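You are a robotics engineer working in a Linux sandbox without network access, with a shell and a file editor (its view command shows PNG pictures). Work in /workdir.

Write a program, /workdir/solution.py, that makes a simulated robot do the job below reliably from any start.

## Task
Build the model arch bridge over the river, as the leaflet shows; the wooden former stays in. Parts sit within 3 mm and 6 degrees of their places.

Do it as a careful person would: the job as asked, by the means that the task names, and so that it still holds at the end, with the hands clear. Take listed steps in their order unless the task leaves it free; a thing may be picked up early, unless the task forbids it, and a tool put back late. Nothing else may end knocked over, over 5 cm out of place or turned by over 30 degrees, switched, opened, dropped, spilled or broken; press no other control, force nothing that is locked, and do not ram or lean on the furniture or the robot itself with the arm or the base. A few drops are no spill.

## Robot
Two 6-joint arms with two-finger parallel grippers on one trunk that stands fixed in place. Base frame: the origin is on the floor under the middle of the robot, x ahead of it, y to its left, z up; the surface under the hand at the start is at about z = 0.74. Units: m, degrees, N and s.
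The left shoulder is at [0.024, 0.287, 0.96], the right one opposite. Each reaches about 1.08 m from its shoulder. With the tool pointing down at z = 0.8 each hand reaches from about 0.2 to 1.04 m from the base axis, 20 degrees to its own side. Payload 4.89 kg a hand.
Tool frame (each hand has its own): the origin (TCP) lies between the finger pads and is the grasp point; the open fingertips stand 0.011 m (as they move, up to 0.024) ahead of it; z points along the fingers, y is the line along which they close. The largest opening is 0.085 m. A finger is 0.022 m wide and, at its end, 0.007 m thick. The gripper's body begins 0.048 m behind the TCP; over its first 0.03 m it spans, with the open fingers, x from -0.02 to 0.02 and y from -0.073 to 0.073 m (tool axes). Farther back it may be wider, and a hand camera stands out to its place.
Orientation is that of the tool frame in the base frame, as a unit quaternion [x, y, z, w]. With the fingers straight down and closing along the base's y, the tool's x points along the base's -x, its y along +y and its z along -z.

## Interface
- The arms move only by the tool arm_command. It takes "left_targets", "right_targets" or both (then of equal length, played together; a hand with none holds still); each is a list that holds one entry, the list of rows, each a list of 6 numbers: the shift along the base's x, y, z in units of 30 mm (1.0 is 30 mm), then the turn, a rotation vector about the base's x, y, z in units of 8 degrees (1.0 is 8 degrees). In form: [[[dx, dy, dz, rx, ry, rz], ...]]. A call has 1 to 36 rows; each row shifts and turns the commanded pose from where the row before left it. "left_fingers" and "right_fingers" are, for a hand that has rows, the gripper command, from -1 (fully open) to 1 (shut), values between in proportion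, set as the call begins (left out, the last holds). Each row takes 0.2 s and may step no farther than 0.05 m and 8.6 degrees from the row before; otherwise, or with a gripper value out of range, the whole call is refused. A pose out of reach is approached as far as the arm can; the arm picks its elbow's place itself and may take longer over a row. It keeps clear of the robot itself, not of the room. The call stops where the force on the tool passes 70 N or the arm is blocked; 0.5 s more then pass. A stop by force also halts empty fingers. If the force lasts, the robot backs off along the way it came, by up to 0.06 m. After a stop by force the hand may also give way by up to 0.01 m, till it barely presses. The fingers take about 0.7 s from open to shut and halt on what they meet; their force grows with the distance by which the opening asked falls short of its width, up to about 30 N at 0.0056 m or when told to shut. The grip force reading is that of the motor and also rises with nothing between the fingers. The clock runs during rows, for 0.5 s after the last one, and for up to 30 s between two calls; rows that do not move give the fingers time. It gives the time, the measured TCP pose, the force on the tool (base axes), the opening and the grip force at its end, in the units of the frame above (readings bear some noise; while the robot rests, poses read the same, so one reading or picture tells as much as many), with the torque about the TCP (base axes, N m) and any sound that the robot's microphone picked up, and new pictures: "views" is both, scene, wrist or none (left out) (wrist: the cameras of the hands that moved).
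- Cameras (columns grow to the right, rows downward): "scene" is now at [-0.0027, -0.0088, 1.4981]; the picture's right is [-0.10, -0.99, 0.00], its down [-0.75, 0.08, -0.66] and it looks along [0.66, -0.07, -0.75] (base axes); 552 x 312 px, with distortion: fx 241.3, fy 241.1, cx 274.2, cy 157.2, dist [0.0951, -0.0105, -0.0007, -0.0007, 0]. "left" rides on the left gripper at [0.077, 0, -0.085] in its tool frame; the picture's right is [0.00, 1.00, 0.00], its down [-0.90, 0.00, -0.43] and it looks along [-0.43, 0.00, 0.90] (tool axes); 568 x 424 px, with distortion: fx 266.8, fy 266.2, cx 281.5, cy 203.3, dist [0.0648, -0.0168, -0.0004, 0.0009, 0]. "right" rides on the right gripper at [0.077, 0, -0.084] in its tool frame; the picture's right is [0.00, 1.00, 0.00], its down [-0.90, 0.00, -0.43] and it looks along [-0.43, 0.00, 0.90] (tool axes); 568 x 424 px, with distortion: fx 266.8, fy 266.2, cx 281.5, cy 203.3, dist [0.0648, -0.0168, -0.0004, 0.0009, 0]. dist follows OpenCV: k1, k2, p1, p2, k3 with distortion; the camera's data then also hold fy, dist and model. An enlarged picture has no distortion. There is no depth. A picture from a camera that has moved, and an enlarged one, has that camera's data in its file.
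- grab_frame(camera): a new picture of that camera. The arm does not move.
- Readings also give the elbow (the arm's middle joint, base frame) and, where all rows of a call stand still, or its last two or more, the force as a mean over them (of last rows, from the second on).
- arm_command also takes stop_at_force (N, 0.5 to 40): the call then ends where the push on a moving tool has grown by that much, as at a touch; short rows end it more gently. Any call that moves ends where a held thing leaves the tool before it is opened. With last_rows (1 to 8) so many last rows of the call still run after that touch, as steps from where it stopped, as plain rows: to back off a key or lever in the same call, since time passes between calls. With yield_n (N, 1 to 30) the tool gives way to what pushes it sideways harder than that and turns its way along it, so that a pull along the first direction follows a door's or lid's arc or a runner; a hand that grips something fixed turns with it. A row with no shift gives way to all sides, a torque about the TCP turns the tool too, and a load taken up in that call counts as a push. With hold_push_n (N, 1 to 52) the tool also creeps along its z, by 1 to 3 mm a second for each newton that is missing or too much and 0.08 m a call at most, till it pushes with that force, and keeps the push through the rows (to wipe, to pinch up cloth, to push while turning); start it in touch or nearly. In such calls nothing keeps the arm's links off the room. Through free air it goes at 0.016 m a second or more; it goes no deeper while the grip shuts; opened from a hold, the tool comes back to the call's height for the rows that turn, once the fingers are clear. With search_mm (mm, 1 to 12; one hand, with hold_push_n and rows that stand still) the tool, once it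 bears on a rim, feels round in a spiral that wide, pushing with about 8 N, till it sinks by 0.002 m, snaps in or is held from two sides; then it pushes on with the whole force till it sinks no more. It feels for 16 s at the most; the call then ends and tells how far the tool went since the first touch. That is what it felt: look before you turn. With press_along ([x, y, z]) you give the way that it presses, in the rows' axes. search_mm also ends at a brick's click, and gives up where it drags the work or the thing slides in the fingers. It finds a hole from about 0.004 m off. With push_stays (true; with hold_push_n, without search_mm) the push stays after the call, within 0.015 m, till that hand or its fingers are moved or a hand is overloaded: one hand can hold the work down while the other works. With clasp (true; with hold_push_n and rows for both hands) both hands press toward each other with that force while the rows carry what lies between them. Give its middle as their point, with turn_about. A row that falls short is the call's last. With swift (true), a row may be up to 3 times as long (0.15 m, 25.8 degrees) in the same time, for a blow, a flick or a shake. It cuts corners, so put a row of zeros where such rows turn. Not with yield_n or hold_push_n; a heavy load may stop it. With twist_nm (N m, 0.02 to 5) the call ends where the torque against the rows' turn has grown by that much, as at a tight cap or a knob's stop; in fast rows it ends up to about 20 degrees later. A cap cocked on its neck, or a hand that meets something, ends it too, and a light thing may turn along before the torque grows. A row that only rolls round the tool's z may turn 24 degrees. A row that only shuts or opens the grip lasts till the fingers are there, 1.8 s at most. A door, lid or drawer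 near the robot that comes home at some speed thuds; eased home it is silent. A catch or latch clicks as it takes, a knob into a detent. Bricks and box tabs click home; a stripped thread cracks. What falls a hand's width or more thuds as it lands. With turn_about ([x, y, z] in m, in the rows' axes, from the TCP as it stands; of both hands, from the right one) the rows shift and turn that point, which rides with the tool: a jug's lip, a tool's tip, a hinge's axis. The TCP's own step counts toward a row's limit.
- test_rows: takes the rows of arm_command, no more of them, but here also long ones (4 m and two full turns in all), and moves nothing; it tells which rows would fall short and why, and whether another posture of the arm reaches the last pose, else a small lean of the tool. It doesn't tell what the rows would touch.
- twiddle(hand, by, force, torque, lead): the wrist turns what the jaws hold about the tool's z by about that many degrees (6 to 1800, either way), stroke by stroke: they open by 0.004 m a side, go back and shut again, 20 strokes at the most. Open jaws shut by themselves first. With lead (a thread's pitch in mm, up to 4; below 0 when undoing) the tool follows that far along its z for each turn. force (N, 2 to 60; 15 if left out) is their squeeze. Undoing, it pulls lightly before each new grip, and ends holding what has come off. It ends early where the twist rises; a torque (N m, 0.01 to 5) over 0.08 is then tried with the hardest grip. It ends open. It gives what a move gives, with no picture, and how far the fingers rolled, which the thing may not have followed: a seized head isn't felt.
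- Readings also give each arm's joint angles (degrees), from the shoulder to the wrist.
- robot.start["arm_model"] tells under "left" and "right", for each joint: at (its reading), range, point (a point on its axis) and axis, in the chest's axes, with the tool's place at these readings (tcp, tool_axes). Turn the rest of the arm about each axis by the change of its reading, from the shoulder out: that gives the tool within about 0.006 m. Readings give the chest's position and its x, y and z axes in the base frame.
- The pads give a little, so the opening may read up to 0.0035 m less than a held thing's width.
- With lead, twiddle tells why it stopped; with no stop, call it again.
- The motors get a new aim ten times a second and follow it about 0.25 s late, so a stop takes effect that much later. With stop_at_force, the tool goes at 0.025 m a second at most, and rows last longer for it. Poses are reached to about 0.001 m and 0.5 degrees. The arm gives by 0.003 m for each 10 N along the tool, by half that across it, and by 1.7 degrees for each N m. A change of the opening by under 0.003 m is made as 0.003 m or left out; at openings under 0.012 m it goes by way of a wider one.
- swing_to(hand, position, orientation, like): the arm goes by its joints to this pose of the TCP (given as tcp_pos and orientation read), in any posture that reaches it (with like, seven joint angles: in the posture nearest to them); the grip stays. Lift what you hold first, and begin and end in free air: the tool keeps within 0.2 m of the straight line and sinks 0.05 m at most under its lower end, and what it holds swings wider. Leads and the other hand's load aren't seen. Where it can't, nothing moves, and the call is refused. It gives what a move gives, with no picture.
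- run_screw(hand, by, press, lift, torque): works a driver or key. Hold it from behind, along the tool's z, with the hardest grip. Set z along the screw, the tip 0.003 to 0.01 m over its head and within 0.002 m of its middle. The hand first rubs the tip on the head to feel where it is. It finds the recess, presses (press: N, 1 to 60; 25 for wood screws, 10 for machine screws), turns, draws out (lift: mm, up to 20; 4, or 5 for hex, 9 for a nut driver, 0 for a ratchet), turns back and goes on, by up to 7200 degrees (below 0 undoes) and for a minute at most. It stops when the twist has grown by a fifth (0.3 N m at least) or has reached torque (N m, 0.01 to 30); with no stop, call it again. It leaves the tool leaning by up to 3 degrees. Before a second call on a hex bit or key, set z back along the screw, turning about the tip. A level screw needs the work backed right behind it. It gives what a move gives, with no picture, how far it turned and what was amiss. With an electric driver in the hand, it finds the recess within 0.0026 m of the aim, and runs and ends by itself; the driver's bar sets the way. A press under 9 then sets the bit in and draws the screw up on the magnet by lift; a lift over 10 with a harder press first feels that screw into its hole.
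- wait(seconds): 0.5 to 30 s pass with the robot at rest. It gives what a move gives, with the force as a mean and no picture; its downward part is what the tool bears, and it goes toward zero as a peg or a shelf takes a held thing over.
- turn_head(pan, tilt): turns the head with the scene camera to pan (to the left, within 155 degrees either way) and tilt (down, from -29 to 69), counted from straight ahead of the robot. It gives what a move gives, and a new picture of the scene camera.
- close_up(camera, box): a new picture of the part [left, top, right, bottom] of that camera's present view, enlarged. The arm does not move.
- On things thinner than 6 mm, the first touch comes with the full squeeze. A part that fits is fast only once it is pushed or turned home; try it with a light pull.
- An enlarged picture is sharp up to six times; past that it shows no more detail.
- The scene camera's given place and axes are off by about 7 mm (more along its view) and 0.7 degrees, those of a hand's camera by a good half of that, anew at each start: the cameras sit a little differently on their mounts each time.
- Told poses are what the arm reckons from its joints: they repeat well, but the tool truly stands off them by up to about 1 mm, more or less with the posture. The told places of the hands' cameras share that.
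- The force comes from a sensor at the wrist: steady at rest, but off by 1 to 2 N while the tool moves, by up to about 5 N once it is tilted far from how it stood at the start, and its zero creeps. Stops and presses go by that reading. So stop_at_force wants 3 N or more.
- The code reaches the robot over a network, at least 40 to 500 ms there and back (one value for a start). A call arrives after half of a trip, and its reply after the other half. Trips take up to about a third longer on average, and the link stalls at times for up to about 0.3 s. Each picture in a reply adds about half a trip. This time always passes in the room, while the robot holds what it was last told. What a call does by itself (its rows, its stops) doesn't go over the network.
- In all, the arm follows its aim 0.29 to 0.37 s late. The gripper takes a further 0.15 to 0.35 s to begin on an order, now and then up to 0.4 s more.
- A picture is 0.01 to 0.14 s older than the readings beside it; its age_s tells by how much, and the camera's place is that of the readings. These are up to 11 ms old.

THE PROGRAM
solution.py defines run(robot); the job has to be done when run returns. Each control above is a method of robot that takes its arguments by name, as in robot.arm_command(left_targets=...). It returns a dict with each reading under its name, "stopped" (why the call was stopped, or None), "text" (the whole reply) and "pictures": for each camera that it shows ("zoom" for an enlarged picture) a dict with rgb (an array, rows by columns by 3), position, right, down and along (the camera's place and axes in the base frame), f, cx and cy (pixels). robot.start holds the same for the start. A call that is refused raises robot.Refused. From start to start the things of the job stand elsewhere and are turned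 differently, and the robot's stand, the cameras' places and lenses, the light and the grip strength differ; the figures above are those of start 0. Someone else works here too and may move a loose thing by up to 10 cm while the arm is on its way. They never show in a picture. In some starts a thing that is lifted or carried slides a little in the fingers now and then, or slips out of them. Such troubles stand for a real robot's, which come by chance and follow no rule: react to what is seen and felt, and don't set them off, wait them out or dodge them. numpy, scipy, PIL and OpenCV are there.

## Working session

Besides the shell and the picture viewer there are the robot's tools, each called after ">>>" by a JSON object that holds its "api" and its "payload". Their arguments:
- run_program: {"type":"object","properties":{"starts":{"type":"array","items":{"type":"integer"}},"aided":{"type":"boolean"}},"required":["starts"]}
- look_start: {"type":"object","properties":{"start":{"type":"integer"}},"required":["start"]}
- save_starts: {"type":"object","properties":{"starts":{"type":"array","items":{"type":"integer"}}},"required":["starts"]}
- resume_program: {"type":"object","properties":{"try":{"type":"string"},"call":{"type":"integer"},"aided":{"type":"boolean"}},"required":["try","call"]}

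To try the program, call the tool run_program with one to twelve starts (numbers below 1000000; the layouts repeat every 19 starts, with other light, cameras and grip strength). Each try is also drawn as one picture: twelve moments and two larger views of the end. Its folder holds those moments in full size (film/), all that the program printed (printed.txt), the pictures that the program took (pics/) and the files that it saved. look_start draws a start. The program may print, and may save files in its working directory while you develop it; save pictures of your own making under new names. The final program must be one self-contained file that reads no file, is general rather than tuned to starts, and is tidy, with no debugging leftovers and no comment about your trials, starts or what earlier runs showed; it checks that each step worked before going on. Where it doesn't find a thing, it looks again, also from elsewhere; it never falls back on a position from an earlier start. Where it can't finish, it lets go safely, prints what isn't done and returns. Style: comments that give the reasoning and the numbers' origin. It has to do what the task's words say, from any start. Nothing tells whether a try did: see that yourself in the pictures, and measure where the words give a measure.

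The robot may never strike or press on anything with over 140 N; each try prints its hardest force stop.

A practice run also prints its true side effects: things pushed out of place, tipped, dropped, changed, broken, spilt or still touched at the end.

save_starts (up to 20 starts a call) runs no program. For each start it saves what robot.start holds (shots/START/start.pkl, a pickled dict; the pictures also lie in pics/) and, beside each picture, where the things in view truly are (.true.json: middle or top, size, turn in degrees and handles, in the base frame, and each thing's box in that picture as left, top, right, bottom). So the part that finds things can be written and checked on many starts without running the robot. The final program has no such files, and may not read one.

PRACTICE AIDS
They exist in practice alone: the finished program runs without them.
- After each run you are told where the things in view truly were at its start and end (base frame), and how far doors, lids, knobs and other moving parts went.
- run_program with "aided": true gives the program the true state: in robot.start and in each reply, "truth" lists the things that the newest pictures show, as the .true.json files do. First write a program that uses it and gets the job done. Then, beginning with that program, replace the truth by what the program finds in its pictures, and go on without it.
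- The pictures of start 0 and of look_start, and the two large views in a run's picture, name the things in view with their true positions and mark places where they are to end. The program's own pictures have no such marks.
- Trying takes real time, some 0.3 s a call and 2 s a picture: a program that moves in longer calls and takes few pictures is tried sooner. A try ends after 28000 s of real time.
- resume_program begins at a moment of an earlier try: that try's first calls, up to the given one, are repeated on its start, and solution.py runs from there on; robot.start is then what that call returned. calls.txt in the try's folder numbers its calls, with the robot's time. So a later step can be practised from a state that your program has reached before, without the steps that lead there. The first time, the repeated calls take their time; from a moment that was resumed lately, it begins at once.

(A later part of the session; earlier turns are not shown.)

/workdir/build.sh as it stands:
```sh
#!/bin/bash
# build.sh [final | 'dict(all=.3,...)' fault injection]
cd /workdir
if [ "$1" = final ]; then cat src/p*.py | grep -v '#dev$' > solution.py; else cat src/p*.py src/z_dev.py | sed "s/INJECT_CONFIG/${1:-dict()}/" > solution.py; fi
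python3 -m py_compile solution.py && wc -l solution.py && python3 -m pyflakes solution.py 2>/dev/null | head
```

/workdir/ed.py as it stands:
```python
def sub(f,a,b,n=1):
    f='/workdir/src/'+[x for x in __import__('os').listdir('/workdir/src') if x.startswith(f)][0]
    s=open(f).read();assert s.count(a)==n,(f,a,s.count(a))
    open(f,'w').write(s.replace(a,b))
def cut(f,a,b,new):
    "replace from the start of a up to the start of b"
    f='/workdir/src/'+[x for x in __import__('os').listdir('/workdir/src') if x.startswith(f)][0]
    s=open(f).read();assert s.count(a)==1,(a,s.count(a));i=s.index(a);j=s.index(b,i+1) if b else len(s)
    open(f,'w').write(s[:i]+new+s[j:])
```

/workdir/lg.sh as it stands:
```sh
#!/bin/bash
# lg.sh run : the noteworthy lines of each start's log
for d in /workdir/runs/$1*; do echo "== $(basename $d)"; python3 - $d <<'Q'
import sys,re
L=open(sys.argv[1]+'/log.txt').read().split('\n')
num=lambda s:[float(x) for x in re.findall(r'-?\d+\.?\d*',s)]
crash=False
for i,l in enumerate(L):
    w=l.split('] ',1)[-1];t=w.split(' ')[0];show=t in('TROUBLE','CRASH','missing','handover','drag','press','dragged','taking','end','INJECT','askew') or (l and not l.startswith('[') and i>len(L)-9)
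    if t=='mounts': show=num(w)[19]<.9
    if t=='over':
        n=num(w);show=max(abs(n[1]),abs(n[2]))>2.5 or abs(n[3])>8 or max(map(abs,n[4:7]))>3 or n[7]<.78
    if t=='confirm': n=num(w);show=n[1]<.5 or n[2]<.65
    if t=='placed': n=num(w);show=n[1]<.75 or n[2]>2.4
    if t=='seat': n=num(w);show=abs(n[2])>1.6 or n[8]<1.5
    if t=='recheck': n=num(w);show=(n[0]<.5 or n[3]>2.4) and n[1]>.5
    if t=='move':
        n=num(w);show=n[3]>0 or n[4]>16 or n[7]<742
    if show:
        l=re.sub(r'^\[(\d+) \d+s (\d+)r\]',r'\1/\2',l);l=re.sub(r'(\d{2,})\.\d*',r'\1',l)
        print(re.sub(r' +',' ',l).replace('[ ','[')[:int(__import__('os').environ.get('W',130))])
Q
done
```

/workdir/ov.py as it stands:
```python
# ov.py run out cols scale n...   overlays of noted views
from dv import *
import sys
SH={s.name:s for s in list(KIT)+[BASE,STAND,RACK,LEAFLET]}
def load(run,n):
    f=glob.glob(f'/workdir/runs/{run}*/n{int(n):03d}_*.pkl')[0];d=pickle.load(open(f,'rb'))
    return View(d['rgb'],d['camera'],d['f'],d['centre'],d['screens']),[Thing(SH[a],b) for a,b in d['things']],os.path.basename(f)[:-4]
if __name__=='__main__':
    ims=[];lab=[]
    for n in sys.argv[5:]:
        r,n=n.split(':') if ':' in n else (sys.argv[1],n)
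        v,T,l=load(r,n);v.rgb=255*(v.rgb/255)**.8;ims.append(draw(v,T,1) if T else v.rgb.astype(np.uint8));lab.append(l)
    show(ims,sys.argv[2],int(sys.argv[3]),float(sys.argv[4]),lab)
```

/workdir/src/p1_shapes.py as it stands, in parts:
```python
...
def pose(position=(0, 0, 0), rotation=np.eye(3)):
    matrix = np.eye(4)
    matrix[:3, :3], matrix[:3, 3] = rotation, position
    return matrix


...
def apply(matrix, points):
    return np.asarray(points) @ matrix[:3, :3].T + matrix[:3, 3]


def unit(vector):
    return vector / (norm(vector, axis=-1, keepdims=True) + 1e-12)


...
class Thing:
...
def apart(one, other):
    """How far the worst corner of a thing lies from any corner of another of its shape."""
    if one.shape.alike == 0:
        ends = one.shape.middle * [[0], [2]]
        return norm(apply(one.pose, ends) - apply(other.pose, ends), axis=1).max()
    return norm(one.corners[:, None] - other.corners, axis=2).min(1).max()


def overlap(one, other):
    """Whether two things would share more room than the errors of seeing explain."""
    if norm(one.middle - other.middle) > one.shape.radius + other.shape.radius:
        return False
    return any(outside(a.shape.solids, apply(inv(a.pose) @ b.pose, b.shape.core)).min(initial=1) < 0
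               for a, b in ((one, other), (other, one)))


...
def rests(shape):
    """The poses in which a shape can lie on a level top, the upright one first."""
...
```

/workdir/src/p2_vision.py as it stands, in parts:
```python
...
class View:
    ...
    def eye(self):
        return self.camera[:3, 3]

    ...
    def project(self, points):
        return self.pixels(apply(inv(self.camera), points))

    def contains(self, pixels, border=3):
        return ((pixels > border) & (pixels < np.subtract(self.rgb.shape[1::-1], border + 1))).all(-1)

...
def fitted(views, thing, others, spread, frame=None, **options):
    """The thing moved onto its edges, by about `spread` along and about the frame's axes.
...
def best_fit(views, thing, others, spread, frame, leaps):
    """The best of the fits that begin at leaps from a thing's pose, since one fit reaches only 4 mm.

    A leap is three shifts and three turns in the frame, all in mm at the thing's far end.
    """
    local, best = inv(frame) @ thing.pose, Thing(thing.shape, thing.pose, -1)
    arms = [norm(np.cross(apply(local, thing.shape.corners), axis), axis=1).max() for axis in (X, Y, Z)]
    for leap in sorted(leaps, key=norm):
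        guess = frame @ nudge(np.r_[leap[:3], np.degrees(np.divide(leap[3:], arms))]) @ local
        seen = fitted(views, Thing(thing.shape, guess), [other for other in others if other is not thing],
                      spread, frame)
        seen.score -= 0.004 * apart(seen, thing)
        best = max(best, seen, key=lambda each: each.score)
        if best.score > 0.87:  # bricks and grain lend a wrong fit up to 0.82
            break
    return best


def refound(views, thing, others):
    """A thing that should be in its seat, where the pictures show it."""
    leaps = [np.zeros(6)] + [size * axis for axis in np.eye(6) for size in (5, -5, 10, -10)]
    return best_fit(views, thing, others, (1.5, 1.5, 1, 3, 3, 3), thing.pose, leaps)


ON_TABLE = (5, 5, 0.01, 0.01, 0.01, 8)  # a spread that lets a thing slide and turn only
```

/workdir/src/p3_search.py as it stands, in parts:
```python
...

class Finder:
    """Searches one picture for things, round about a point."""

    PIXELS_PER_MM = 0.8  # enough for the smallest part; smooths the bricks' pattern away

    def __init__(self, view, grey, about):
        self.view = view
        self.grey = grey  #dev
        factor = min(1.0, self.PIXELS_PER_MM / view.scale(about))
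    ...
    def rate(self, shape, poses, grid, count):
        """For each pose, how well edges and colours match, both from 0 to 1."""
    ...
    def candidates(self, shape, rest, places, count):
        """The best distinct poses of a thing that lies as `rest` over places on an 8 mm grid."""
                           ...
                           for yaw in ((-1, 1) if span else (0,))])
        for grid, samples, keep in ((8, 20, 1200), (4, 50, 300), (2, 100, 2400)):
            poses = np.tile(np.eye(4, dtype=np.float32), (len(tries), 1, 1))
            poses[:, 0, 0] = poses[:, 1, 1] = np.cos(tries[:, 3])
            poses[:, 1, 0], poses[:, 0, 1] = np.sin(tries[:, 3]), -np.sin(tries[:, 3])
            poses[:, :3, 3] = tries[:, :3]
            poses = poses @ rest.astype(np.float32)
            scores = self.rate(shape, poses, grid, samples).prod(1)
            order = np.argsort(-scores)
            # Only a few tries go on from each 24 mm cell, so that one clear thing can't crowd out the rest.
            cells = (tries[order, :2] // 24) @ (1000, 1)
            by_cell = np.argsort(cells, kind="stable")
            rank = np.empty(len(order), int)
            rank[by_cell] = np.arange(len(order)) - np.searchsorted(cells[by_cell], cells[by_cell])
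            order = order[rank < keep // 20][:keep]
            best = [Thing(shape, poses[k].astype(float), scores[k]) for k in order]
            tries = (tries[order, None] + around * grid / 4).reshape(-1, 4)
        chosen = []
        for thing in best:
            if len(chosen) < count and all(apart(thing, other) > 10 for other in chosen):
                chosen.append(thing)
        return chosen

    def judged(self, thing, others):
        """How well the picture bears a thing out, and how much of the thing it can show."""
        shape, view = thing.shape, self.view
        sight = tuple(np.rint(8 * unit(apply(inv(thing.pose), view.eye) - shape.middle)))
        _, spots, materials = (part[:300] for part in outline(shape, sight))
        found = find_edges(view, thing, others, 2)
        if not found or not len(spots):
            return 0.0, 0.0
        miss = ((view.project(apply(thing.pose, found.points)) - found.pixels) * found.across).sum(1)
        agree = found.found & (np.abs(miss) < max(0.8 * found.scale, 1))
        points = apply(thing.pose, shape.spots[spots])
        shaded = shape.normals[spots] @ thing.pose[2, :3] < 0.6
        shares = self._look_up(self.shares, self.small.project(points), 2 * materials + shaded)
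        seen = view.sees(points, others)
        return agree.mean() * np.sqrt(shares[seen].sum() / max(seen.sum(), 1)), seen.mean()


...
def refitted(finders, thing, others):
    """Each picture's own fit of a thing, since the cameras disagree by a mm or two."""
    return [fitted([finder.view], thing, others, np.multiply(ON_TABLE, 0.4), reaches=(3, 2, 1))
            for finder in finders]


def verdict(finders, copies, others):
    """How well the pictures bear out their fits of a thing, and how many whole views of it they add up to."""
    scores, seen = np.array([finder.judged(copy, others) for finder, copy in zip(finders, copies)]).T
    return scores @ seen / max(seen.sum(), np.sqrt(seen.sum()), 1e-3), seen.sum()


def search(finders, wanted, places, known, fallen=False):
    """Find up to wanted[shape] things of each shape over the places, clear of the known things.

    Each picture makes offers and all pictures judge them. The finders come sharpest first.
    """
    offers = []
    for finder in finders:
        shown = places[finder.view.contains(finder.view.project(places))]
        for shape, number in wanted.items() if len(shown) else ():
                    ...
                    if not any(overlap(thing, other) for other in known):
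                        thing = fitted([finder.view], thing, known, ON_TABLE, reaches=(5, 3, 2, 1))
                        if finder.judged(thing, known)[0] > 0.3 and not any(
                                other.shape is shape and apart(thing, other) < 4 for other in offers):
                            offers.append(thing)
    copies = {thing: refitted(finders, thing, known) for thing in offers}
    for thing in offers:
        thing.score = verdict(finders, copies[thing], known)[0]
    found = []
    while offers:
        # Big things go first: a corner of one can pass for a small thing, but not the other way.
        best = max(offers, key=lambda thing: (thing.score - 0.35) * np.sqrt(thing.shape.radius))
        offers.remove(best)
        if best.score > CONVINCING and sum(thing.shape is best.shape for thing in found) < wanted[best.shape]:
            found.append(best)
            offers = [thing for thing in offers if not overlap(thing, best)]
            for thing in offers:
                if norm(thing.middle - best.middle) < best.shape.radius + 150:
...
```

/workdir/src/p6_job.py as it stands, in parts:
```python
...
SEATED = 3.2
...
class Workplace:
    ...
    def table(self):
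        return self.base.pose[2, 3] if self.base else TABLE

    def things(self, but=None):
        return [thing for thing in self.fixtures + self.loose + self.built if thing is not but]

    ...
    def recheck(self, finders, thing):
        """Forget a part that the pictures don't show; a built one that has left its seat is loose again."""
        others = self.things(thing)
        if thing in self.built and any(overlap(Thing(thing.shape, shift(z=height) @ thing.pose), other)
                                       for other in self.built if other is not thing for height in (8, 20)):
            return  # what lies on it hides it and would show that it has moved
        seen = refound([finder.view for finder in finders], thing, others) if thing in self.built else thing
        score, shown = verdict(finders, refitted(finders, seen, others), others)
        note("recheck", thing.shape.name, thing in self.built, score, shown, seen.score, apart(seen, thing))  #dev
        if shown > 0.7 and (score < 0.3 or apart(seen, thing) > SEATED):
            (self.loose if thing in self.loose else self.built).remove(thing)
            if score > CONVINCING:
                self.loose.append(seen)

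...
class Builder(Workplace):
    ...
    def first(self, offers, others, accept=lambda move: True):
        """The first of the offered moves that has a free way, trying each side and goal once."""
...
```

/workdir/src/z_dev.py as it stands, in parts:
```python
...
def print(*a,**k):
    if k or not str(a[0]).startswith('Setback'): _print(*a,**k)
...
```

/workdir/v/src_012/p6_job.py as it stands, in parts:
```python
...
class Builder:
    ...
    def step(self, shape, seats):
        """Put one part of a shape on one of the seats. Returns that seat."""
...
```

View /workdir/v/o.png

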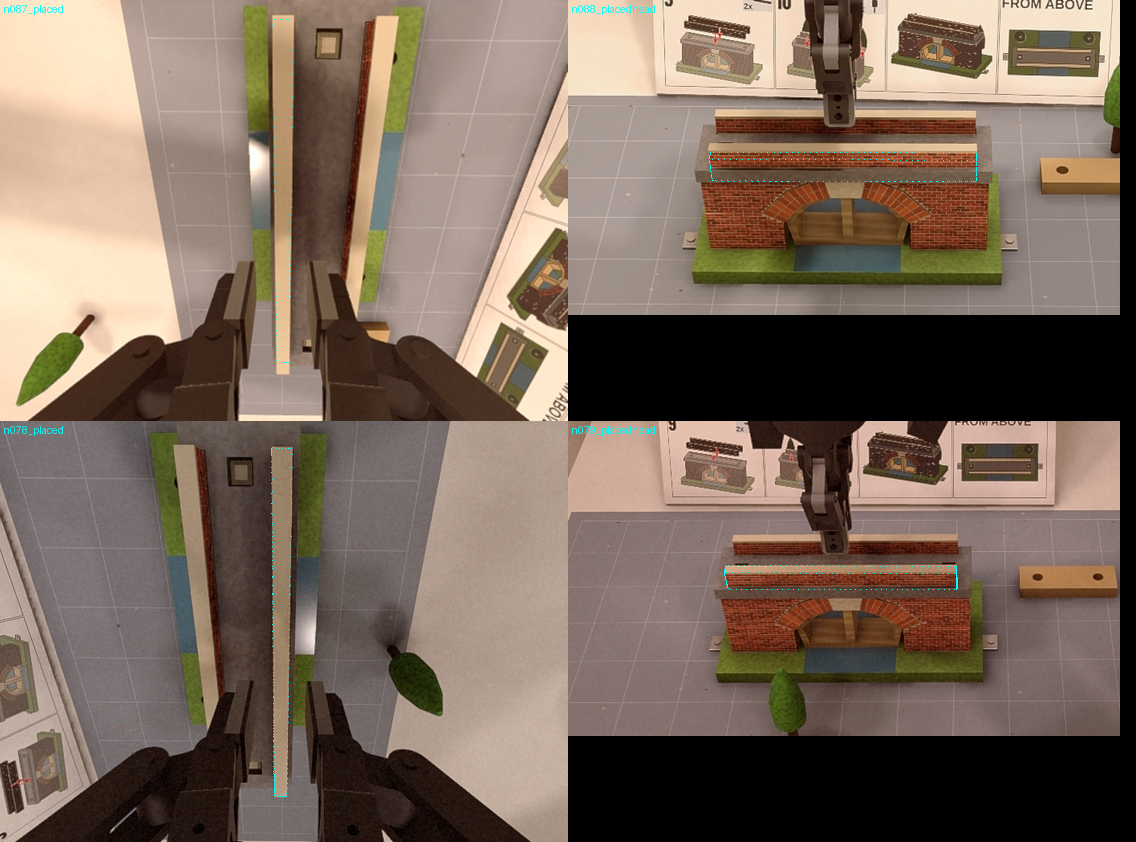

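```bash
cd /workdir && python3 - <<'P'
from ed import *
sub('p2','''        seen = fitted(views, Thing(thing.shape, guess), [other for other in others if other is not thing],
                      spread, frame)
        seen.score -= 0.004 * apart(seen, thing)
''','''        seen = fitted(views, Thing(thing.shape, guess), others, spread, frame)
        seen.score -= 0.004 * apart(seen, thing)
''')
sub('p2','''    leaps = [np.zeros(6)] + [size * axis for axis in np.eye(6) for size in (5, -5, 10, -10)]
    return best_fit(views, thing, others, (1.5, 1.5, 1, 3, 3, 3), thing.pose, leaps)''','''    leaps = [size * axis for axis in np.eye(6) for size in (5, -5, 10, -10)]
    leaps = [np.zeros(6)] + [leap for leap in leaps if leap[2] >= 0]  # it can't sink into its seat
    return best_fit(views, thing, others, (1.5, 1.5, 1, 3, 3, 3), thing.pose, leaps)''')
cut('p3','''            order = np.argsort(-scores)
            # Only a few''','    def judged(self','''            order = leading(scores, tries, keep)
            best = [Thing(shape, poses[k].astype(float), scores[k]) for k in order]
            tries = (tries[order, None] + around * grid / 4).reshape(-1, 4)
        return distinct(best, count)

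''')
sub('p3','''class Finder:''','''def leading(scores, places, count):
    """The best tries, only a few from each 24 mm cell, so that one clear thing can't crowd out the rest."""
    order = np.argsort(-scores)
    cells = (places[order, :2] // 24) @ (1000, 1)
    by_cell = np.argsort(cells, kind="stable")
    rank = np.empty(len(order), int)
    rank[by_cell] = np.arange(len(order)) - np.searchsorted(cells[by_cell], cells[by_cell])
    return order[rank < count // 20][:count]


def distinct(things, count):
    """The first things that lie over 10 mm apart."""
    chosen = []
    for thing in things:
        if len(chosen) < count and all(apart(thing, other) > 10 for other in chosen):
            chosen.append(thing)
    return chosen


class Finder:''')
cut('p3','def search(finders','    found = []\n    while offers','''def flat_offers(finders, shape, number, places, known, fallen):
    """What each picture takes for things of a shape that lie flat on the table."""
    offers = []
    for finder in finders:
        shown = places[finder.view.contains(finder.view.project(places))]
        for rest in (rests(shape) if fallen else [np.eye(4)]) if len(shown) else ():
            for thing in finder.candidates(shape, rest, shown, 2 * number + 3):
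                if not any(overlap(thing, other) for other in known):
                    thing = fitted([finder.view], thing, known, ON_TABLE, reaches=(5, 3, 2, 1))
                    if finder.judged(thing, known)[0] > 0.3 and all(apart(thing, other) > 4 for other in offers):
                        offers.append(thing)
    return offers


def drops(shape, places, known, count, random):
    """Random poses in which a shape, let down over the places, first touches one of the known things."""
    corner, cloud = places.min(0)[:2] - 250, np.vstack([thing.cloud for thing in known])
    heights = np.full((500, 500), places[0, 2], np.float32)

    def cells(points):
        return tuple(np.moveaxis(((points[..., :2] - corner) / 4).astype(np.int32).clip(0, 499), -1, 0))

    np.maximum.at(heights, cells(cloud), cloud[:, 2])
    heights = cv2.morphologyEx(heights, cv2.MORPH_CLOSE, np.ones((3, 3)))
    places = places[KDTree(cloud[:, :2]).query(places[:, :2])[0] < shape.radius]
    if not len(places):
        return np.empty((0, 4, 4))
    # Most lie nearly as they would on a level top.
    leans = unit(random.normal(size=(count, 3)) * (1, 1, 0)) * random.uniform(size=(count, 1)) ** 2
    turns = (Rotation.from_rotvec(leans) * Rotation.from_rotvec(random.uniform(0, 2 * np.pi, (count, 1)) * Z)
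             * Rotation.from_matrix(random.choice(rests(shape), count)[:, :3, :3]))
    poses = np.tile(np.eye(4, dtype=np.float32), (count, 1, 1))
    poses[:, :3, :3] = turns.as_matrix()
    poses[:, :3, 3] = random.choice(places, count) + random.uniform(-4, 4, (count, 3)) - turns.apply(shape.middle)
    hull = random.permutation(shape.cloud)[:50].astype(np.float32)
    hull = hull @ poses[:, :3, :3].transpose(0, 2, 1) + poses[:, None, :3, 3]
    poses[:, 2, 3] += (heights[cells(hull)] - hull[..., 2]).max(1)
    return poses


def askew_offers(finders, shape, places, known):
    """What the pictures together take for a thing on or against others: random drops, bettered step by step."""
    random = np.random.default_rng(0)
    poses = drops(shape, places, known, 150000, random)
    if not len(poses):
        return []
    for grid, samples, change in ((8, 20, 5), (8, 30, 4), (4, 40, 3), (4, 50, 2), (2, 70, 1.5), (2, 100, 1)):
        scores = sum(finder.rate(shape, poses, grid, samples).prod(1) for finder in finders)
        middles = poses[:, :3, :3] @ shape.middle + poses[:, :3, 3]
        order = leading(scores, middles, 1000)
        best = [Thing(shape, poses[k].astype(float), scores[k]) for k in order]
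        order = np.repeat(order, 15)
        # A slim thing can roll far about its length before that shows.
        arms = [norm(np.cross(shape.corners - shape.middle, axis), axis=1).max() for axis in (X, Y, Z)]
        changes = random.normal(0, change, (len(order), 6)) * (np.arange(len(order)) % 15 > 0)[:, None]
        poses = poses[order]
        poses[:, :3, :3] = poses[:, :3, :3] @ Rotation.from_rotvec(changes[:, 3:] / arms).as_matrix()
        poses[:, :3, 3] = middles[order] + changes[:, :3] - poses[:, :3, :3] @ shape.middle
    free = (thing for thing in best if not any(overlap(thing, other) for other in known))
    return [fitted([finder.view for finder in finders], thing, known, (3, 3, 3, 6, 6, 6), reaches=(5, 3, 2, 1))
            for thing in distinct(free, 12)]


def search(finders, wanted, places, known, fallen=False):
    """Find up to wanted[shape] things of each shape over the places, clear of the known things.

    All pictures judge each offer. The finders come sharpest first.
    """
    copies = {}

    def enter(offers):
        for thing in offers:
            copies[thing] = refitted(finders, thing, known)
            thing.score = verdict(finders, copies[thing], known)[0]
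        return sum(thing.score > 0.7 for thing in offers)

    for shape, number in wanted.items():
        sure = enter(flat_offers(finders, shape, number, places, known, fallen))
        if fallen and len(finders) > 1 and sure < number:
            enter(askew_offers(finders, shape, places, known))
    offers = list(copies)
''')
sub('p3','''    found = []
    while offers:''','''    found = []
    while offers:''')
sub('p3','''        if len(chosen) < count and all(apart(thing, other) > 10 for other in chosen):
            chosen.append(thing)
''','''        if all(apart(thing, other) > 10 for other in chosen):
            chosen.append(thing)
        if len(chosen) == count:
            break
''')
sub('p6','if shown > 0.7 and (score < 0.3 or apart(seen, thing) > SEATED):','if shown > 0.7 and (score < 0.3 or apart(seen, thing) > SEATED + 1):  # the parts below add up to 1 mm')
P
cat > t19.py <<'P'
# t19.py run n [shape-to-forget...] : offline search on stock views
from ov import *
import sys
def stock(run,n):
    F=[]
    for k in range(n,n+3):
        f=glob.glob(f'/workdir/runs/{run}/n{k:03d}_stock.pkl')
        if not f: break
        v,T,l=load(run,k);e=pickle.load(open(f[0],'rb'))['extra'];F.append(Finder(v,e[1],e[3]))
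    return F,T,e[3]
if __name__=='__main__':
    run,n=sys.argv[1],int(sys.argv[2]);F,T,site=stock(run,n)
    for name in sys.argv[3:]:
        t=[x for x in T if x.shape.name.startswith(name)][-1];K=[x for x in T if x is not t];t0=time.time()
        o=askew_offers(F,t.shape,grid(pose(site),(-200,200),(-200,200)),K)
        r=sorted([(round(verdict(F,refitted(F,x,K),K)[0],2),round(apart(x,t),1)) for x in o],reverse=True)
        print(name,f'{time.time()-t0:.0f}s',[(float(a),float(b)) for a,b in r[:6]],flush=True)
P
grep -h "stock #" runs/015_start2/log.txt runs/015_start14/log.txt | cut -c1-50; nproc
```

```text
[315 806s 821r] stock #92 grey [101.23  89.8   88.
[315 806s 821r] stock #93 grey [100.65  91.88  93.
[315 806s 821r] stock #94 grey [111.43  92.92  90.
[130 367s 322r] stock #31 grey [138.31 122.85 123.
[130 367s 322r] stock #32 grey [140.5  127.78 126.
[130 367s 322r] stock #33 grey [127.48 114.57 110.
[355 993s 1011r] stock #96 grey [140.5  127.78 126
[355 993s 1011r] stock #97 grey [138.31 122.85 123
[355 993s 1011r] stock #98 grey [127.48 114.57 110
[425 1252s 1386r] stock #114 grey [140.5  127.78 1
[425 1252s 1386r] stock #115 grey [138.31 122.85 1
[425 1252s 1386r] stock #116 grey [127.48 114.57 1
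2
```

```bash
cd /workdir && (python3 t19.py 015_start2 92 tree parapet deck > o1.txt 2>&1 & python3 t19.py 015_start14 31 former abutment arch > o2.txt 2>&1; wait); cat o1.txt o2.txt; python3 ov.py 015_start14 v/o.png 3 .6 31 32 33
```

```text
tree 8s [(0.36, 24.6), (0.36, 20.5), (0.34, 28.6), (0.32, 24.9), (0.31, 37.2), (0.28, 171.2)]
parapet 7s [(0.69, 7.5), (0.56, 40.9), (0.56, 33.5), (0.55, 51.7), (0.55, 31.3), (0.39, 62.7)]
deck 7s [(0.39, 78.0), (0.36, 43.3), (0.34, 83.1), (0.34, 53.6), (0.34, 44.9), (0.32, 89.9)]
former 7s [(0.91, 2.9), (0.9, 1.3), (0.5, 20.5), (0.46, 26.4), (0.44, 25.9), (0.43, 26.0)]
abutment 7s [(0.39, 28.1), (0.38, 18.7), (0.36, 20.2), (0.35, 33.9), (0.34, 26.7), (0.3, 33.8)]
arch 6s [(0.49, 116.5), (0.45, 123.8), (0.44, 118.9), (0.44, 114.7), (0.43, 110.1), (0.42, 113.0)]
```

View /workdir/v/o.png

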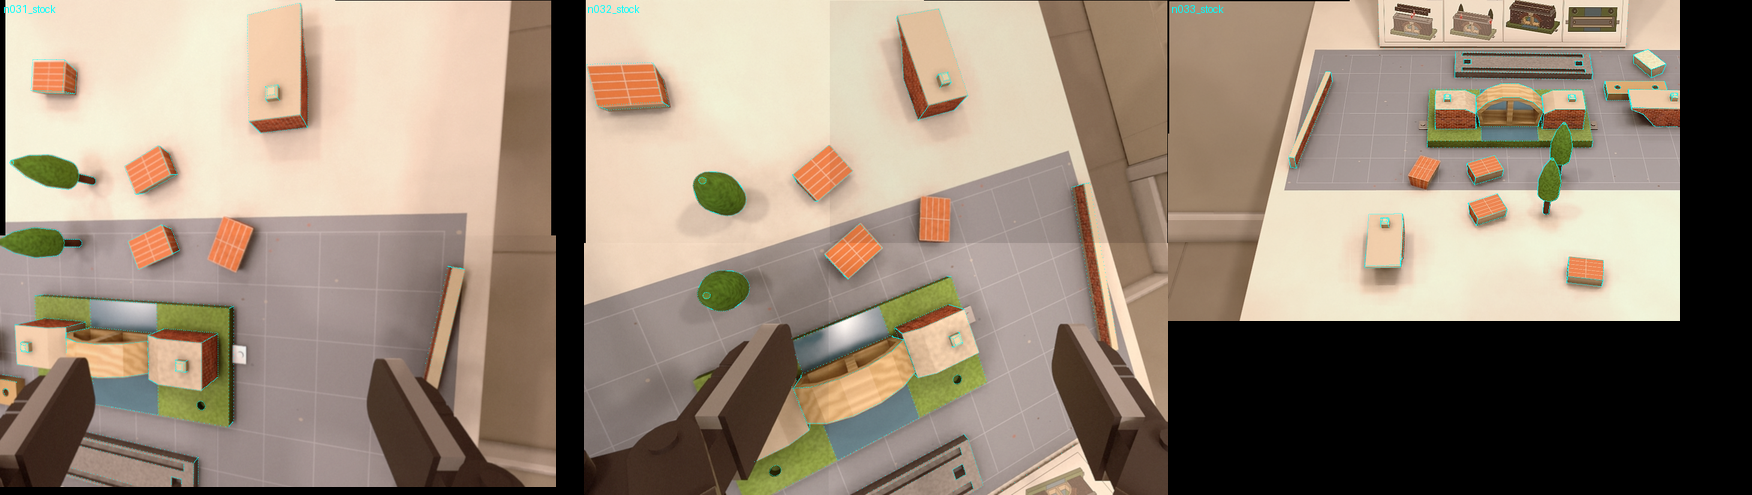

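```bash
cd /workdir && python3 - <<'P'
from ed import *
sub('p1','''def overlap(one, other):
    """Whether two things would share more room than the errors of seeing explain."""''','''def overlap(one, other, depth=3):
    """Whether two things would reach deeper into each other than the errors of seeing explain."""''')
sub('p1','b.shape.core)).min(initial=1) < 0','b.shape.core)).min(initial=1) < 3 - depth')
sub('p3','''    free = (thing for thing in best if not any(overlap(thing, other) for other in known))''','''    # The models have no pockets, which are 5.5 mm deep.
    free = (thing for thing in best if not any(overlap(thing, other, 8) for other in known))''')
P
./build.sh 'dict(all=.45,most=4,at=(.1,1))'; python3 t19.py 015_start14 31 abutment
```

```text
2087 solution.py
abutment 7s [(0.82, 1.2), (0.82, 1.2), (0.82, 1.2), (0.44, 30.1), (0.42, 24.7), (0.39, 28.1)]
```

>>> {"api": "run_program", "payload": {"starts": [23,25,26,27], "aided": true}}

```text
start 23: the program ran to its end; ended at 1321 s after 404 calls; force stops 0; side effects: none; picture: runs/016_start23/film.png
truly, at the start (base frame, m): brick abutment middle [0.701, 0.208, 0.765], turned 96.0 degrees; curved brick spandrel middle [0.784, 0.176, 0.763], turned 107.0 degrees; brick abutment middle [0.686, -0.23, 0.765], turned 24.0 degrees; curved brick spandrel middle [0.796, -0.223, 0.763], turned 15.0 degrees; wooden arch former middle [0.612, -0.026, 0.77], turned -172.0 degrees; brick arch segment middle [0.863, 0.132, 0.749], turned -9.0 degrees; brick arch segment middle [0.736, -0.364, 0.749], turned -98.0 degrees; brick arch segment middle [0.57, 0.145, 0.749], turned -131.0 degrees; brick arch segment middle [0.601, -0.274, 0.749], turned 49.0 degrees; keystone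 middle [0.634, 0.042, 0.749], turned -56.0 degrees; road deck middle [0.941, 0.101, 0.746], turned -88.0 degrees; parapet wall middle [0.866, 0.266, 0.751], turned 11.0 degrees; parapet wall middle [0.88, -0.329, 0.751], turned 0.0 degrees; model poplar tree middle [0.62, -0.097, 0.791], turned -5.0 degrees; model poplar tree middle [0.932, -0.159, 0.791], turned 171.0 degrees; plastered partition middle [0.711, -0.433, 0.79], turned -90.0 degrees
truly, at the end (base frame, m): brick abutment middle [0.806, 0.05, 0.773], turned 90.0 degrees; curved brick spandrel middle [0.806, 0.038, 0.815], turned 90.0 degrees; brick abutment middle [0.806, -0.11, 0.773], turned -90.0 degrees; curved brick spandrel middle [0.805, -0.098, 0.815], turned -90.0 degrees; wooden arch former middle [0.806, -0.03, 0.78], turned 90.0 degrees; brick arch segment middle [0.806, -0.003, 0.813], turned 90.0 degrees; brick arch segment middle [0.806, -0.057, 0.813], turned -90.0 degrees; brick arch segment middle [0.806, 0.018, 0.797], turned -90.0 degrees; brick arch segment middle [0.806, -0.079, 0.797], turned -90.0 degrees; keystone middle [0.806, -0.03, 0.819], turned 90.0 degrees; road deck middle [0.806, -0.03, 0.834], turned -90.0 degrees; parapet wall middle [0.786, -0.029, 0.846], turned -90.0 degrees; parapet wall middle [0.826, -0.029, 0.846], turned -91.0 degrees; model poplar tree middle [0.859, 0.062, 0.795], turned -5.0 degrees; door panel middle [0.711, -0.523, 0.775], turned -90.0 degrees

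start 25: the program ran to its end; ended at 1364 s after 478 calls; force stops 0; side effects: none; picture: runs/016_start25/film.png
truly, at the start (base frame, m): brick abutment middle [0.668, 0.263, 0.765], turned -73.0 degrees; curved brick spandrel middle [0.758, 0.288, 0.763], turned 116.0 degrees; brick abutment middle [0.504, -0.107, 0.765], turned 95.0 degrees; curved brick spandrel middle [0.679, -0.15, 0.763], turned 121.0 degrees; wooden arch former middle [0.855, 0.276, 0.77], turned -127.0 degrees; brick arch segment middle [0.847, 0.039, 0.749], turned -176.0 degrees; brick arch segment middle [0.601, -0.139, 0.749], turned 157.0 degrees; brick arch segment middle [0.663, 0.185, 0.749], turned 131.0 degrees; brick arch segment middle [0.639, 0.027, 0.749], turned 34.0 degrees; keystone middle [0.661, 0.119, 0.749], turned 85.0 degrees; road deck middle [0.545, 0.09, 0.746], turned 78.0 degrees; parapet wall middle [0.741, 0.372, 0.751], turned -8.0 degrees; parapet wall middle [0.773, -0.243, 0.751], turned 168.0 degrees; model poplar tree middle [0.874, 0.165, 0.791], turned -96.0 degrees; model poplar tree middle [0.823, -0.072, 0.791], turned -2.0 degrees; plastered partition middle [0.661, -0.333, 0.79], turned -90.0 degrees
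truly, at the end (base frame, m): brick abutment middle [0.756, 0.15, 0.773], turned 90.0 degrees; curved brick spandrel middle [0.757, 0.001, 0.815], turned -92.0 degrees; brick abutment middle [0.756, -0.01, 0.773], turned -90.0 degrees; curved brick spandrel middle [0.755, 0.138, 0.815], turned 88.0 degrees; wooden arch former middle [0.756, 0.07, 0.78], turned -90.0 degrees; brick arch segment middle [0.801, 0.099, 0.763], turned -8.0 degrees; brick arch segment middle [0.757, 0.021, 0.797], turned 90.0 degrees; brick arch segment middle [0.753, 0.118, 0.797], turned -90.0 degrees; brick arch segment middle [0.769, 0.043, 0.813], turned -90.0 degrees; keystone middle [0.89, 0.095, 0.749], turned 95.0 degrees; road deck middle [0.756, 0.07, 0.834], turned -90.0 degrees; parapet wall middle [0.776, 0.07, 0.846], turned -90.0 degrees; parapet wall middle [0.736, 0.07, 0.846], turned -90.0 degrees; model poplar tree middle [0.809, -0.022, 0.795], turned -52.0 degrees; model poplar tree middle [0.81, 0.162, 0.795], turned -136.0 degrees; door panel middle [0.661, -0.423, 0.775], turned -90.0 degrees

start 26: the program ran to its end; ended at 1238 s after 438 calls; force stops 0; side effects: none; picture: runs/016_start26/film.png
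truly, at the start (base frame, m): brick abutment middle [0.72, 0.207, 0.765], turned 175.0 degrees; curved brick spandrel middle [0.798, 0.182, 0.763], turned 102.0 degrees; brick abutment middle [0.621, -0.129, 0.765], turned 165.0 degrees; curved brick spandrel middle [0.721, -0.121, 0.763], turned 141.0 degrees; wooden arch former middle [0.883, 0.171, 0.77], turned -86.0 degrees; brick arch segment middle [0.693, 0.009, 0.749], turned 17.0 degrees; brick arch segment middle [0.609, 0.019, 0.749], turned -49.0 degrees; brick arch segment middle [0.944, 0.143, 0.749], turned -155.0 degrees; brick arch segment middle [0.602, 0.147, 0.749], turned 57.0 degrees; keystone middle [0.761, -0.274, 0.749], turned -37.0 degrees; road deck middle [0.938, -0.109, 0.746], turned -85.0 degrees; parapet wall middle [0.845, 0.272, 0.751], turned 5.0 degrees; parapet wall middle [0.733, -0.343, 0.751], turned -7.0 degrees; model poplar tree middle [0.962, -0.28, 0.791], turned 89.0 degrees; model poplar tree middle [0.514, -0.103, 0.791], turned 137.0 degrees; plastered partition middle [0.711, -0.433, 0.79], turned -90.0 degrees
truly, at the end (base frame, m): brick abutment middle [0.806, -0.11, 0.773], turned -90.0 degrees; curved brick spandrel middle [0.806, -0.098, 0.815], turned -90.0 degrees; brick abutment middle [0.806, 0.05, 0.773], turned 90.0 degrees; curved brick spandrel middle [0.806, 0.037, 0.815], turned 90.0 degrees; wooden arch former middle [0.806, -0.03, 0.78], turned -90.0 degrees; brick arch segment middle [0.806, -0.079, 0.797], turned -90.0 degrees; brick arch segment middle [0.806, -0.057, 0.813], turned 90.0 degrees; brick arch segment middle [0.806, -0.004, 0.813], turned -90.0 degrees; brick arch segment middle [0.806, 0.018, 0.797], turned 90.0 degrees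; keystone middle [0.806, -0.03, 0.819], turned -90.0 degrees; road deck middle [0.806, -0.03, 0.834], turned -90.0 degrees; parapet wall middle [0.786, -0.03, 0.846], turned -90.0 degrees; parapet wall middle [0.826, -0.03, 0.846], turned 90.0 degrees; model poplar tree middle [0.859, -0.122, 0.795], turned -118.0 degrees; model poplar tree middle [0.86, 0.062, 0.795], turned -154.0 degrees; door panel middle [0.711, -0.523, 0.775], turned -90.0 degrees

start 27: the program ran to its end; ended at 1268 s after 490 calls; force stops 0; side effects: none; picture: runs/016_start27/film.png
truly, at the start (base frame, m): brick abutment middle [0.548, 0.2, 0.765], turned -100.0 degrees; curved brick spandrel middle [0.7, 0.337, 0.763], turned 8.0 degrees; brick abutment middle [0.604, 0.039, 0.765], turned 115.0 degrees; curved brick spandrel middle [0.762, -0.101, 0.763], turned -93.0 degrees; wooden arch former middle [0.869, 0.275, 0.77], turned 94.0 degrees; brick arch segment middle [0.651, 0.253, 0.749], turned -94.0 degrees; brick arch segment middle [0.667, -0.038, 0.749], turned -169.0 degrees; brick arch segment middle [0.571, 0.345, 0.749], turned 74.0 degrees; brick arch segment middle [0.611, 0.165, 0.749], turned -166.0 degrees; keystone middle [0.676, 0.187, 0.749], turned 46.0 degrees; road deck middle [0.882, 0.089, 0.746], turned -94.0 degrees; parapet wall middle [0.754, 0.415, 0.751], turned -168.0 degrees; parapet wall middle [0.626, -0.149, 0.751], turned 42.0 degrees; model poplar tree middle [0.815, -0.012, 0.791], turned -79.0 degrees; model poplar tree middle [0.523, 0.041, 0.791], turned 40.0 degrees; plastered partition middle [0.661, -0.283, 0.79], turned -90.0 degrees
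truly, at the end (base frame, m): brick abutment middle [0.756, 0.04, 0.773], turned -90.0 degrees; curved brick spandrel middle [0.756, 0.052, 0.815], turned -90.0 degrees; brick abutment middle [0.756, 0.2, 0.773], turned 90.0 degrees; curved brick spandrel middle [0.756, 0.188, 0.815], turned 90.0 degrees; wooden arch former middle [0.756, 0.119, 0.78], turned 90.0 degrees; brick arch segment middle [0.756, 0.093, 0.813], turned 90.0 degrees; brick arch segment middle [0.756, 0.146, 0.813], turned 90.0 degrees; brick arch segment middle [0.757, 0.071, 0.797], turned -90.0 degrees; brick arch segment middle [0.755, 0.168, 0.797], turned 90.0 degrees; keystone middle [0.756, 0.12, 0.819], turned 90.0 degrees; road deck middle [0.756, 0.12, 0.834], turned 90.0 degrees; parapet wall middle [0.776, 0.119, 0.846], turned -90.0 degrees; parapet wall middle [0.737, 0.119, 0.846], turned 90.0 degrees; model poplar tree middle [0.81, 0.028, 0.795], turned 131.0 degrees
```

```bash
cd /workdir; ./lg.sh 016; python3 tr.py 016
```

```text
== 016_start23
59/188 INJECT abutment [715 -200 831] 9 27
61/191 TROUBLE the abutment is no longer in the fingers
77/227 missing #19 abutment 0.88 [720 -197 766]; [0]
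77/227 recheck spandrel False 0.20 2.99 0.84 0.00
77/243 missing #20 spandrel 0.77 [813 -223 763]; [0]
114/338 INJECT former [716 -29 835] 12 23
116/341 TROUBLE the former is no longer in the fingers
132/385 missing #35 former 0.90 [682 -4. 770]; [0]
201/568 move arch segment left [863 131 749] 0 18 to [805 -7.01 805] [0.14 -0.02 -0.99] [-0. -0.28 -0.96] 52 57
209/593 INJECT arch segment [805 -2.29 855] 24 28
211/596 TROUBLE the arch segment is no longer in the fingers
229/646 missing #60 arch segm 0.86 [806 -3. 813]; [0]
229/648 recheck arch segment True 0.87 2.99 0.83 2.60
229/648 recheck arch segment True 0.81 1.35 0.88 2.99
301/870 INJECT parapet [814 72 875] 16 25
303/874 TROUBLE the parapet is no longer in the fingers
317/922 missing #85 parapet 0.85 [805 44 851]; [0]
404/1232 end 15
== 016_start25
86/231 TROUBLE the former is no longer in the fingers
102/267 missing #29 former 0.81 [877 230 756]; [2]
102/275 move former left [877 229 756] 2 19 to [490 306 756] [0.03 0.06 -1. ] [-0.06 -0.03 -1. ] 68 73
112/317 seat [-0.33 0.11 0.61 -0. -0.05 -0.17] [0.3 -0.4 -0.6]
116/322 move former left [474 332 756] 2 28 to [516 356 783] [-0.48 -0.28 -0.83] [-0.83 -0.1 -0.55] 73 73
128/354 over #35 [1.27 1.89 -0.59 0.16 0.37 -0.74] 0.42
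130/364 seat [0.62 -1. 2.45 0.18 -0.18 0.12] [-0.3 -0.1 -18]
134/368 confirm #37 0.55 0.62 [1.49 -2.16 -1. ]
134/368 move former left [517 325 788 ] 5 10 to [755 69 750] [0.01 0.41 -0.91] [-0. -0.83 -0.56] 46 46
139/377 confirm #38 0.40 0.40 [0.35 -0.19 0.23]
139/377 TROUBLE the former isn't where it was thought to be
156/414 missing #42 former 0.89 [513 326 789]; [1]
156/416 move former left [512 325 788 ] 1 14 to [755 69 750] [0.01 0.81 -0.59] [0. 0.44 -0.9 ] 46 46
233/625 INJECT arch segment [773 85 855] 18 25
235/628 TROUBLE the arch segment is no longer in the fingers
249/663 missing #67 arch segm 0.82 [769 96 812]; [0]
249/669 move arch segment left [768 96 812] 0 16 to [756 92 805] [0.01 0.21 -0.98] [0. 0.22 -0.98] 57 57
271/727 INJECT keystone [660 119 853] 4 14
273/730 TROUBLE the keystone is no longer in the fingers
287/761 missing #77 keystone 0.79 [681 117 749]; [0]
287/762 recheck arch segment True 0.79 2.99 0.81 2.91
287/787 move keystone left [680 117 749] 0 28 to [516 330 740] [-0.2 0.07 -0.98] [0.18 0.1 -0.98] 40 45
356/971 INJECT deck [673 77 871] 22 36
358/975 TROUBLE the deck is no longer in the fingers
374/1022 missing #101 deck 0.90 [667 102 792]; [0]
374/1025 recheck spandrel True 0.82 2.79 0.87 3.88
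374/1027 recheck spandrel True 0.79 3.00 0.84 3.48
374/1028 recheck keystone True 0.18 0.58 0.56 5.60
478/1341 end 15
== 016_start26
53/157 move spandrel left [721 -121 762] 0 7.02 to [526 -251 740] [-0. -0. -1.] [0. -0. -1.] 57 57
86/234 TROUBLE the abutment lies a little elsewhere
92/245 INJECT abutment [733 158 850] 9 33
94/248 TROUBLE the abutment is no longer in the fingers
110/278 missing #29 abutment 0.80 [740 147 766]; [0]
131/331 INJECT former [805 -30 854] 14 18
133/336 TROUBLE the former is no longer in the fingers
134/337 TROUBLE stopped in row 4 (left hand): the held thing left the tool; the commanded pose is now the measured one
150/390 missing #39 former 0.92 [806 -30 780]; [0]
187/487 INJECT arch segment [667 -7.73 833] 13 36
189/489 TROUBLE the arch segment is no longer in the fingers
203/514 missing #52 arch segm 0.87 [548 -20 749]; [3]
205/525 confirm #53 0.27 0.57 [0.17 -0.01 4.08]
205/525 TROUBLE the arch segment isn't where it was thought to be
220/559 missing #57 arch segm 0.89 [697 10 749]; [0]
254/637 move arch segment left [548 -20 749] 3 17 to [536 28 755] [0.48 -0.65 -0.59] [0.59 0. -0.81] 57 57
268/668 move arch segment left [542 29 753] 5 4.44 to [805 -52 805 ] [-0.56 -0. -0.83] [0. -0.34 -0.94] 57 57
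290/722 INJECT keystone [805 -29 853] 19 23
292/725 TROUBLE the keystone is no longer in the fingers
306/761 missing #81 keystone 0.92 [806 -30 819]; [0]
438/1157 end 15
== 016_start27
47/142 move tree left [814 -12 791] 0 6.39 to [475 -100 740] [0. -0. -1.] [0. 0. -1.] 43 43
54/167 INJECT tree [728 -36 836] 13 45
56/169 TROUBLE the tree is no longer in the fingers
73/199 missing #19 tree 0.76 [619 -11 754]; [1]
79/215 INJECT abutment [584 199 810] 8 33
81/217 TROUBLE the abutment is no longer in the fingers
97/249 missing #24 abutment 0.74 [564 230 762]; [3]
113/286 move abutment right [563 230 761] 3 29 to [474 219 740] [0.41 -0.38 -0.83] [0.83 -0. -0.56] 74 74
118/301 confirm #30 0.09 0.20 [3.7 1.81 3.52]
118/301 TROUBLE the abutment isn't where it was thought to be
138/344 missing #34 abutment 0.78 [492 275 762]; [3]
138/345 move abutment right [491 274 761] 3 28 to [474 219 740] [0.44 -0.35 -0.83] [0.72 -0.41 -0.56] 74 74
150/378 TROUBLE the right arm fell short by [2.2 5.5 19 14 -6. -11]
150/378 move abutment right [476 225 806] 0 11 to [474 179 740] False [0.41 -0.72 -0.56] 60 74
178/428 recheck abutment True 0.78 0.96 0.87 2.61
216/517 INJECT arch segment [715 200 832] 12 20
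218/519 TROUBLE the arch segment is no longer in the fingers
234/549 missing #56 arch segm 0.90 [675 239 749]; [3]
234/549 recheck keystone False 0.37 3.00 0.90 0.00
280/683 move arch segment left [674 239 748] 3 28 to [539 247 755] [0.34 0.44 -0.83] [-0.41 -0.72 -0.56] 52 57
291/711 seat [0.21 0.03 -1.99 -0.28 -0.13 0.03] [-0.6 -0.3 6.1]
295/716 move arch segment left [536 241 753] 5 4.44 to [754 96 805] [0.27 0.49 -0.83] [0. -0.34 -0.94] 57 57
313/756 confirm #81 0.47 0.42 [-0.94 -1.64 5.3 ]
313/756 TROUBLE the keystone isn't where it was thought to be
331/789 missing #85 keystone 0.86 [671 181 749]; [0]
348/836 TROUBLE the spandrel lies a little elsewhere
446/1116 placed #120 0.95 2.58 [-1.18 0.33 0.36] [-0.12 -1.5 0.24]
446/1130 move tree left [619 -10 754] 1 14 to [555 -20 740] [0.77 0.26 -0.58] [-0.54 -0.14 -0.83] 43 43
490/1235 end 15
016_start23 ab0.5 ab0.5 sp0.5 sp0.7 fo0.5 se0.5 se0.4 se0.8 se0.4 ke0.5 de0.5 wa1.3 wa1.3 tr0.7 tr0.7
016_start25 ab0.5 ab0.5 sp0.7 sp1.6 fo0.5 se2.6 se1.4 se99.0 se99.0 ke99.0 de0.5 wa0.5 wa0.5 tr0.5 tr0.7/1
016_start26 ab0.5 ab0.5 sp0.8 sp0.5 fo0.5 se0.5 se0.4 se0.5 se0.4 ke0.5 de0.5 wa0.5 wa0.5 tr0.5 tr0.7
016_start27 ab0.5 ab0.5 sp0.5 sp0.5 fo0.8 se0.7 se1.4 se0.5 se0.4 ke0.5 de0.5 wa0.8 wa1.6 tr0.5 tr0.5/1
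```

```bash
cd /workdir && python3 ov.py 016_start25 v/o.png 3 .75 98 99 100 102 105 106; sed -n '/INJECT deck/,/move parapet/p' runs/016_start25/log.txt | cut -c1-130 | grep -v guides; tail -12 runs/016_start25/log.txt | cut -c1-100
```

```text
[356 1008s 971r] INJECT deck [673.98  77.1  871.31] 22 36
[358 1012s 975r] TROUBLE the deck is no longer in the fingers
[374 1044s 1001r] stock #98 grey [124.64 115.78 113.57] site [698.25  75.01 740.46] 4 4
[374 1044s 1001r] stock #99 grey [120.81 113.67 109.31] site [698.25  75.01 740.46] 4 4
[374 1044s 1001r] stock #100 grey [113.7  104.09  99.  ] site [698.25  75.01 740.46] 4 4
[374 1044s 1022r] missing #101 deck 0.90 [667. 102. 792.]; [0]
[374 1044s 1022r] recheck parapet False 0.18 0.09 0.76 0.00
[374 1044s 1022r] recheck parapet False 0.59 0.93 0.70 0.00
[374 1044s 1022r] recheck tree False 0.71 1.62 0.83 0.00
[374 1044s 1023r] recheck tree False 0.80 2.73 0.78 0.00
[374 1044s 1023r] recheck deck False 0.90 2.99 0.90 0.00
[374 1044s 1025r] recheck spandrel True 0.82 2.79 0.87 3.88
[374 1044s 1027r] recheck spandrel True 0.79 3.00 0.84 3.48
[374 1044s 1028r] recheck keystone True 0.18 0.58 0.56 5.60
[374 1044s 1028r] move deck right [666.62 101.96 792.42] 0 2.27 to [755.97  69.72 828.86] [ 0.18 -0.1  -0.98] [ 0.    0.22 -0.98] 
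[379 1083s 1051r] confirm #102 0.89 0.97 [ 0.1  -0.08 -0.05]
[382 1091s 1058r] shut 55.10 55 [ 0.5 -0.2  1. ] [ 0.12 -0.56  0.6  -0.18 -0.39 -0.08]
[385 1097s 1065r] over #103 [ 0.61  0.33 -0.04  0.17  0.57 -0.02] 0.94
[385 1097s 1065r] overhead #104
[387 1105s 1073r] seat [ 0.22  0.27 -0.05  0.18 -0.04 -0.2 ] [0.1 0.  5.3]
[392 1110s 1081r] placed #105 0.94 1.06 [ 0.21  0.07 -0.49] [-0.09 -0.09 -0.28]
[392 1110s 1081r] placedhead #106
[392 1110s 1096r] move parapet right [ 773.58 -243.4   751.31] 0 3.09 to [735.97  69.76 835.76] [-0. -0. -1.] [-0. -0. -1.] 22.50 
[458 1321s 1302r] seat [ 0.32  0.43 -0.72 -0.01  0.24 -0.04] [-0.9 -1.5  3.8]
[463 1326s 1309r] guides [-0.04 -0.18  0.46  0.08 -0.07  0.04  0.67] 0.80
[463 1326s 1309r] placed #125 0.88 1.27 [-0.65  0.   -0.74] [ 0.21 -0.41 -0.21]
[463 1326s 1309r] placedhead #126
[478 1363s 1337r] stock #127 grey [124.64 115.78 113.57] site [767.96  69.7  740.46] 4 0
[478 1363s 1337r] stock #128 grey [120.81 113.67 109.31] site [767.96  69.7  740.46] 4 0
[478 1363s 1337r] stock #129 grey [113.7  104.09  99.  ] site [767.96  69.7  740.46] 4 0
[478 1363s 1337r] recheck tree True 0.73 2.05 0.94 1.34
[478 1363s 1338r] recheck tree True 0.68 2.07 0.92 0.70
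[478 1363s 1339r] recheck parapet True 0.91 2.83 0.86 1.39
[478 1363s 1341r] recheck parapet True 0.84 2.83 0.82 1.85
[478 1363s 1341r] end 15
```

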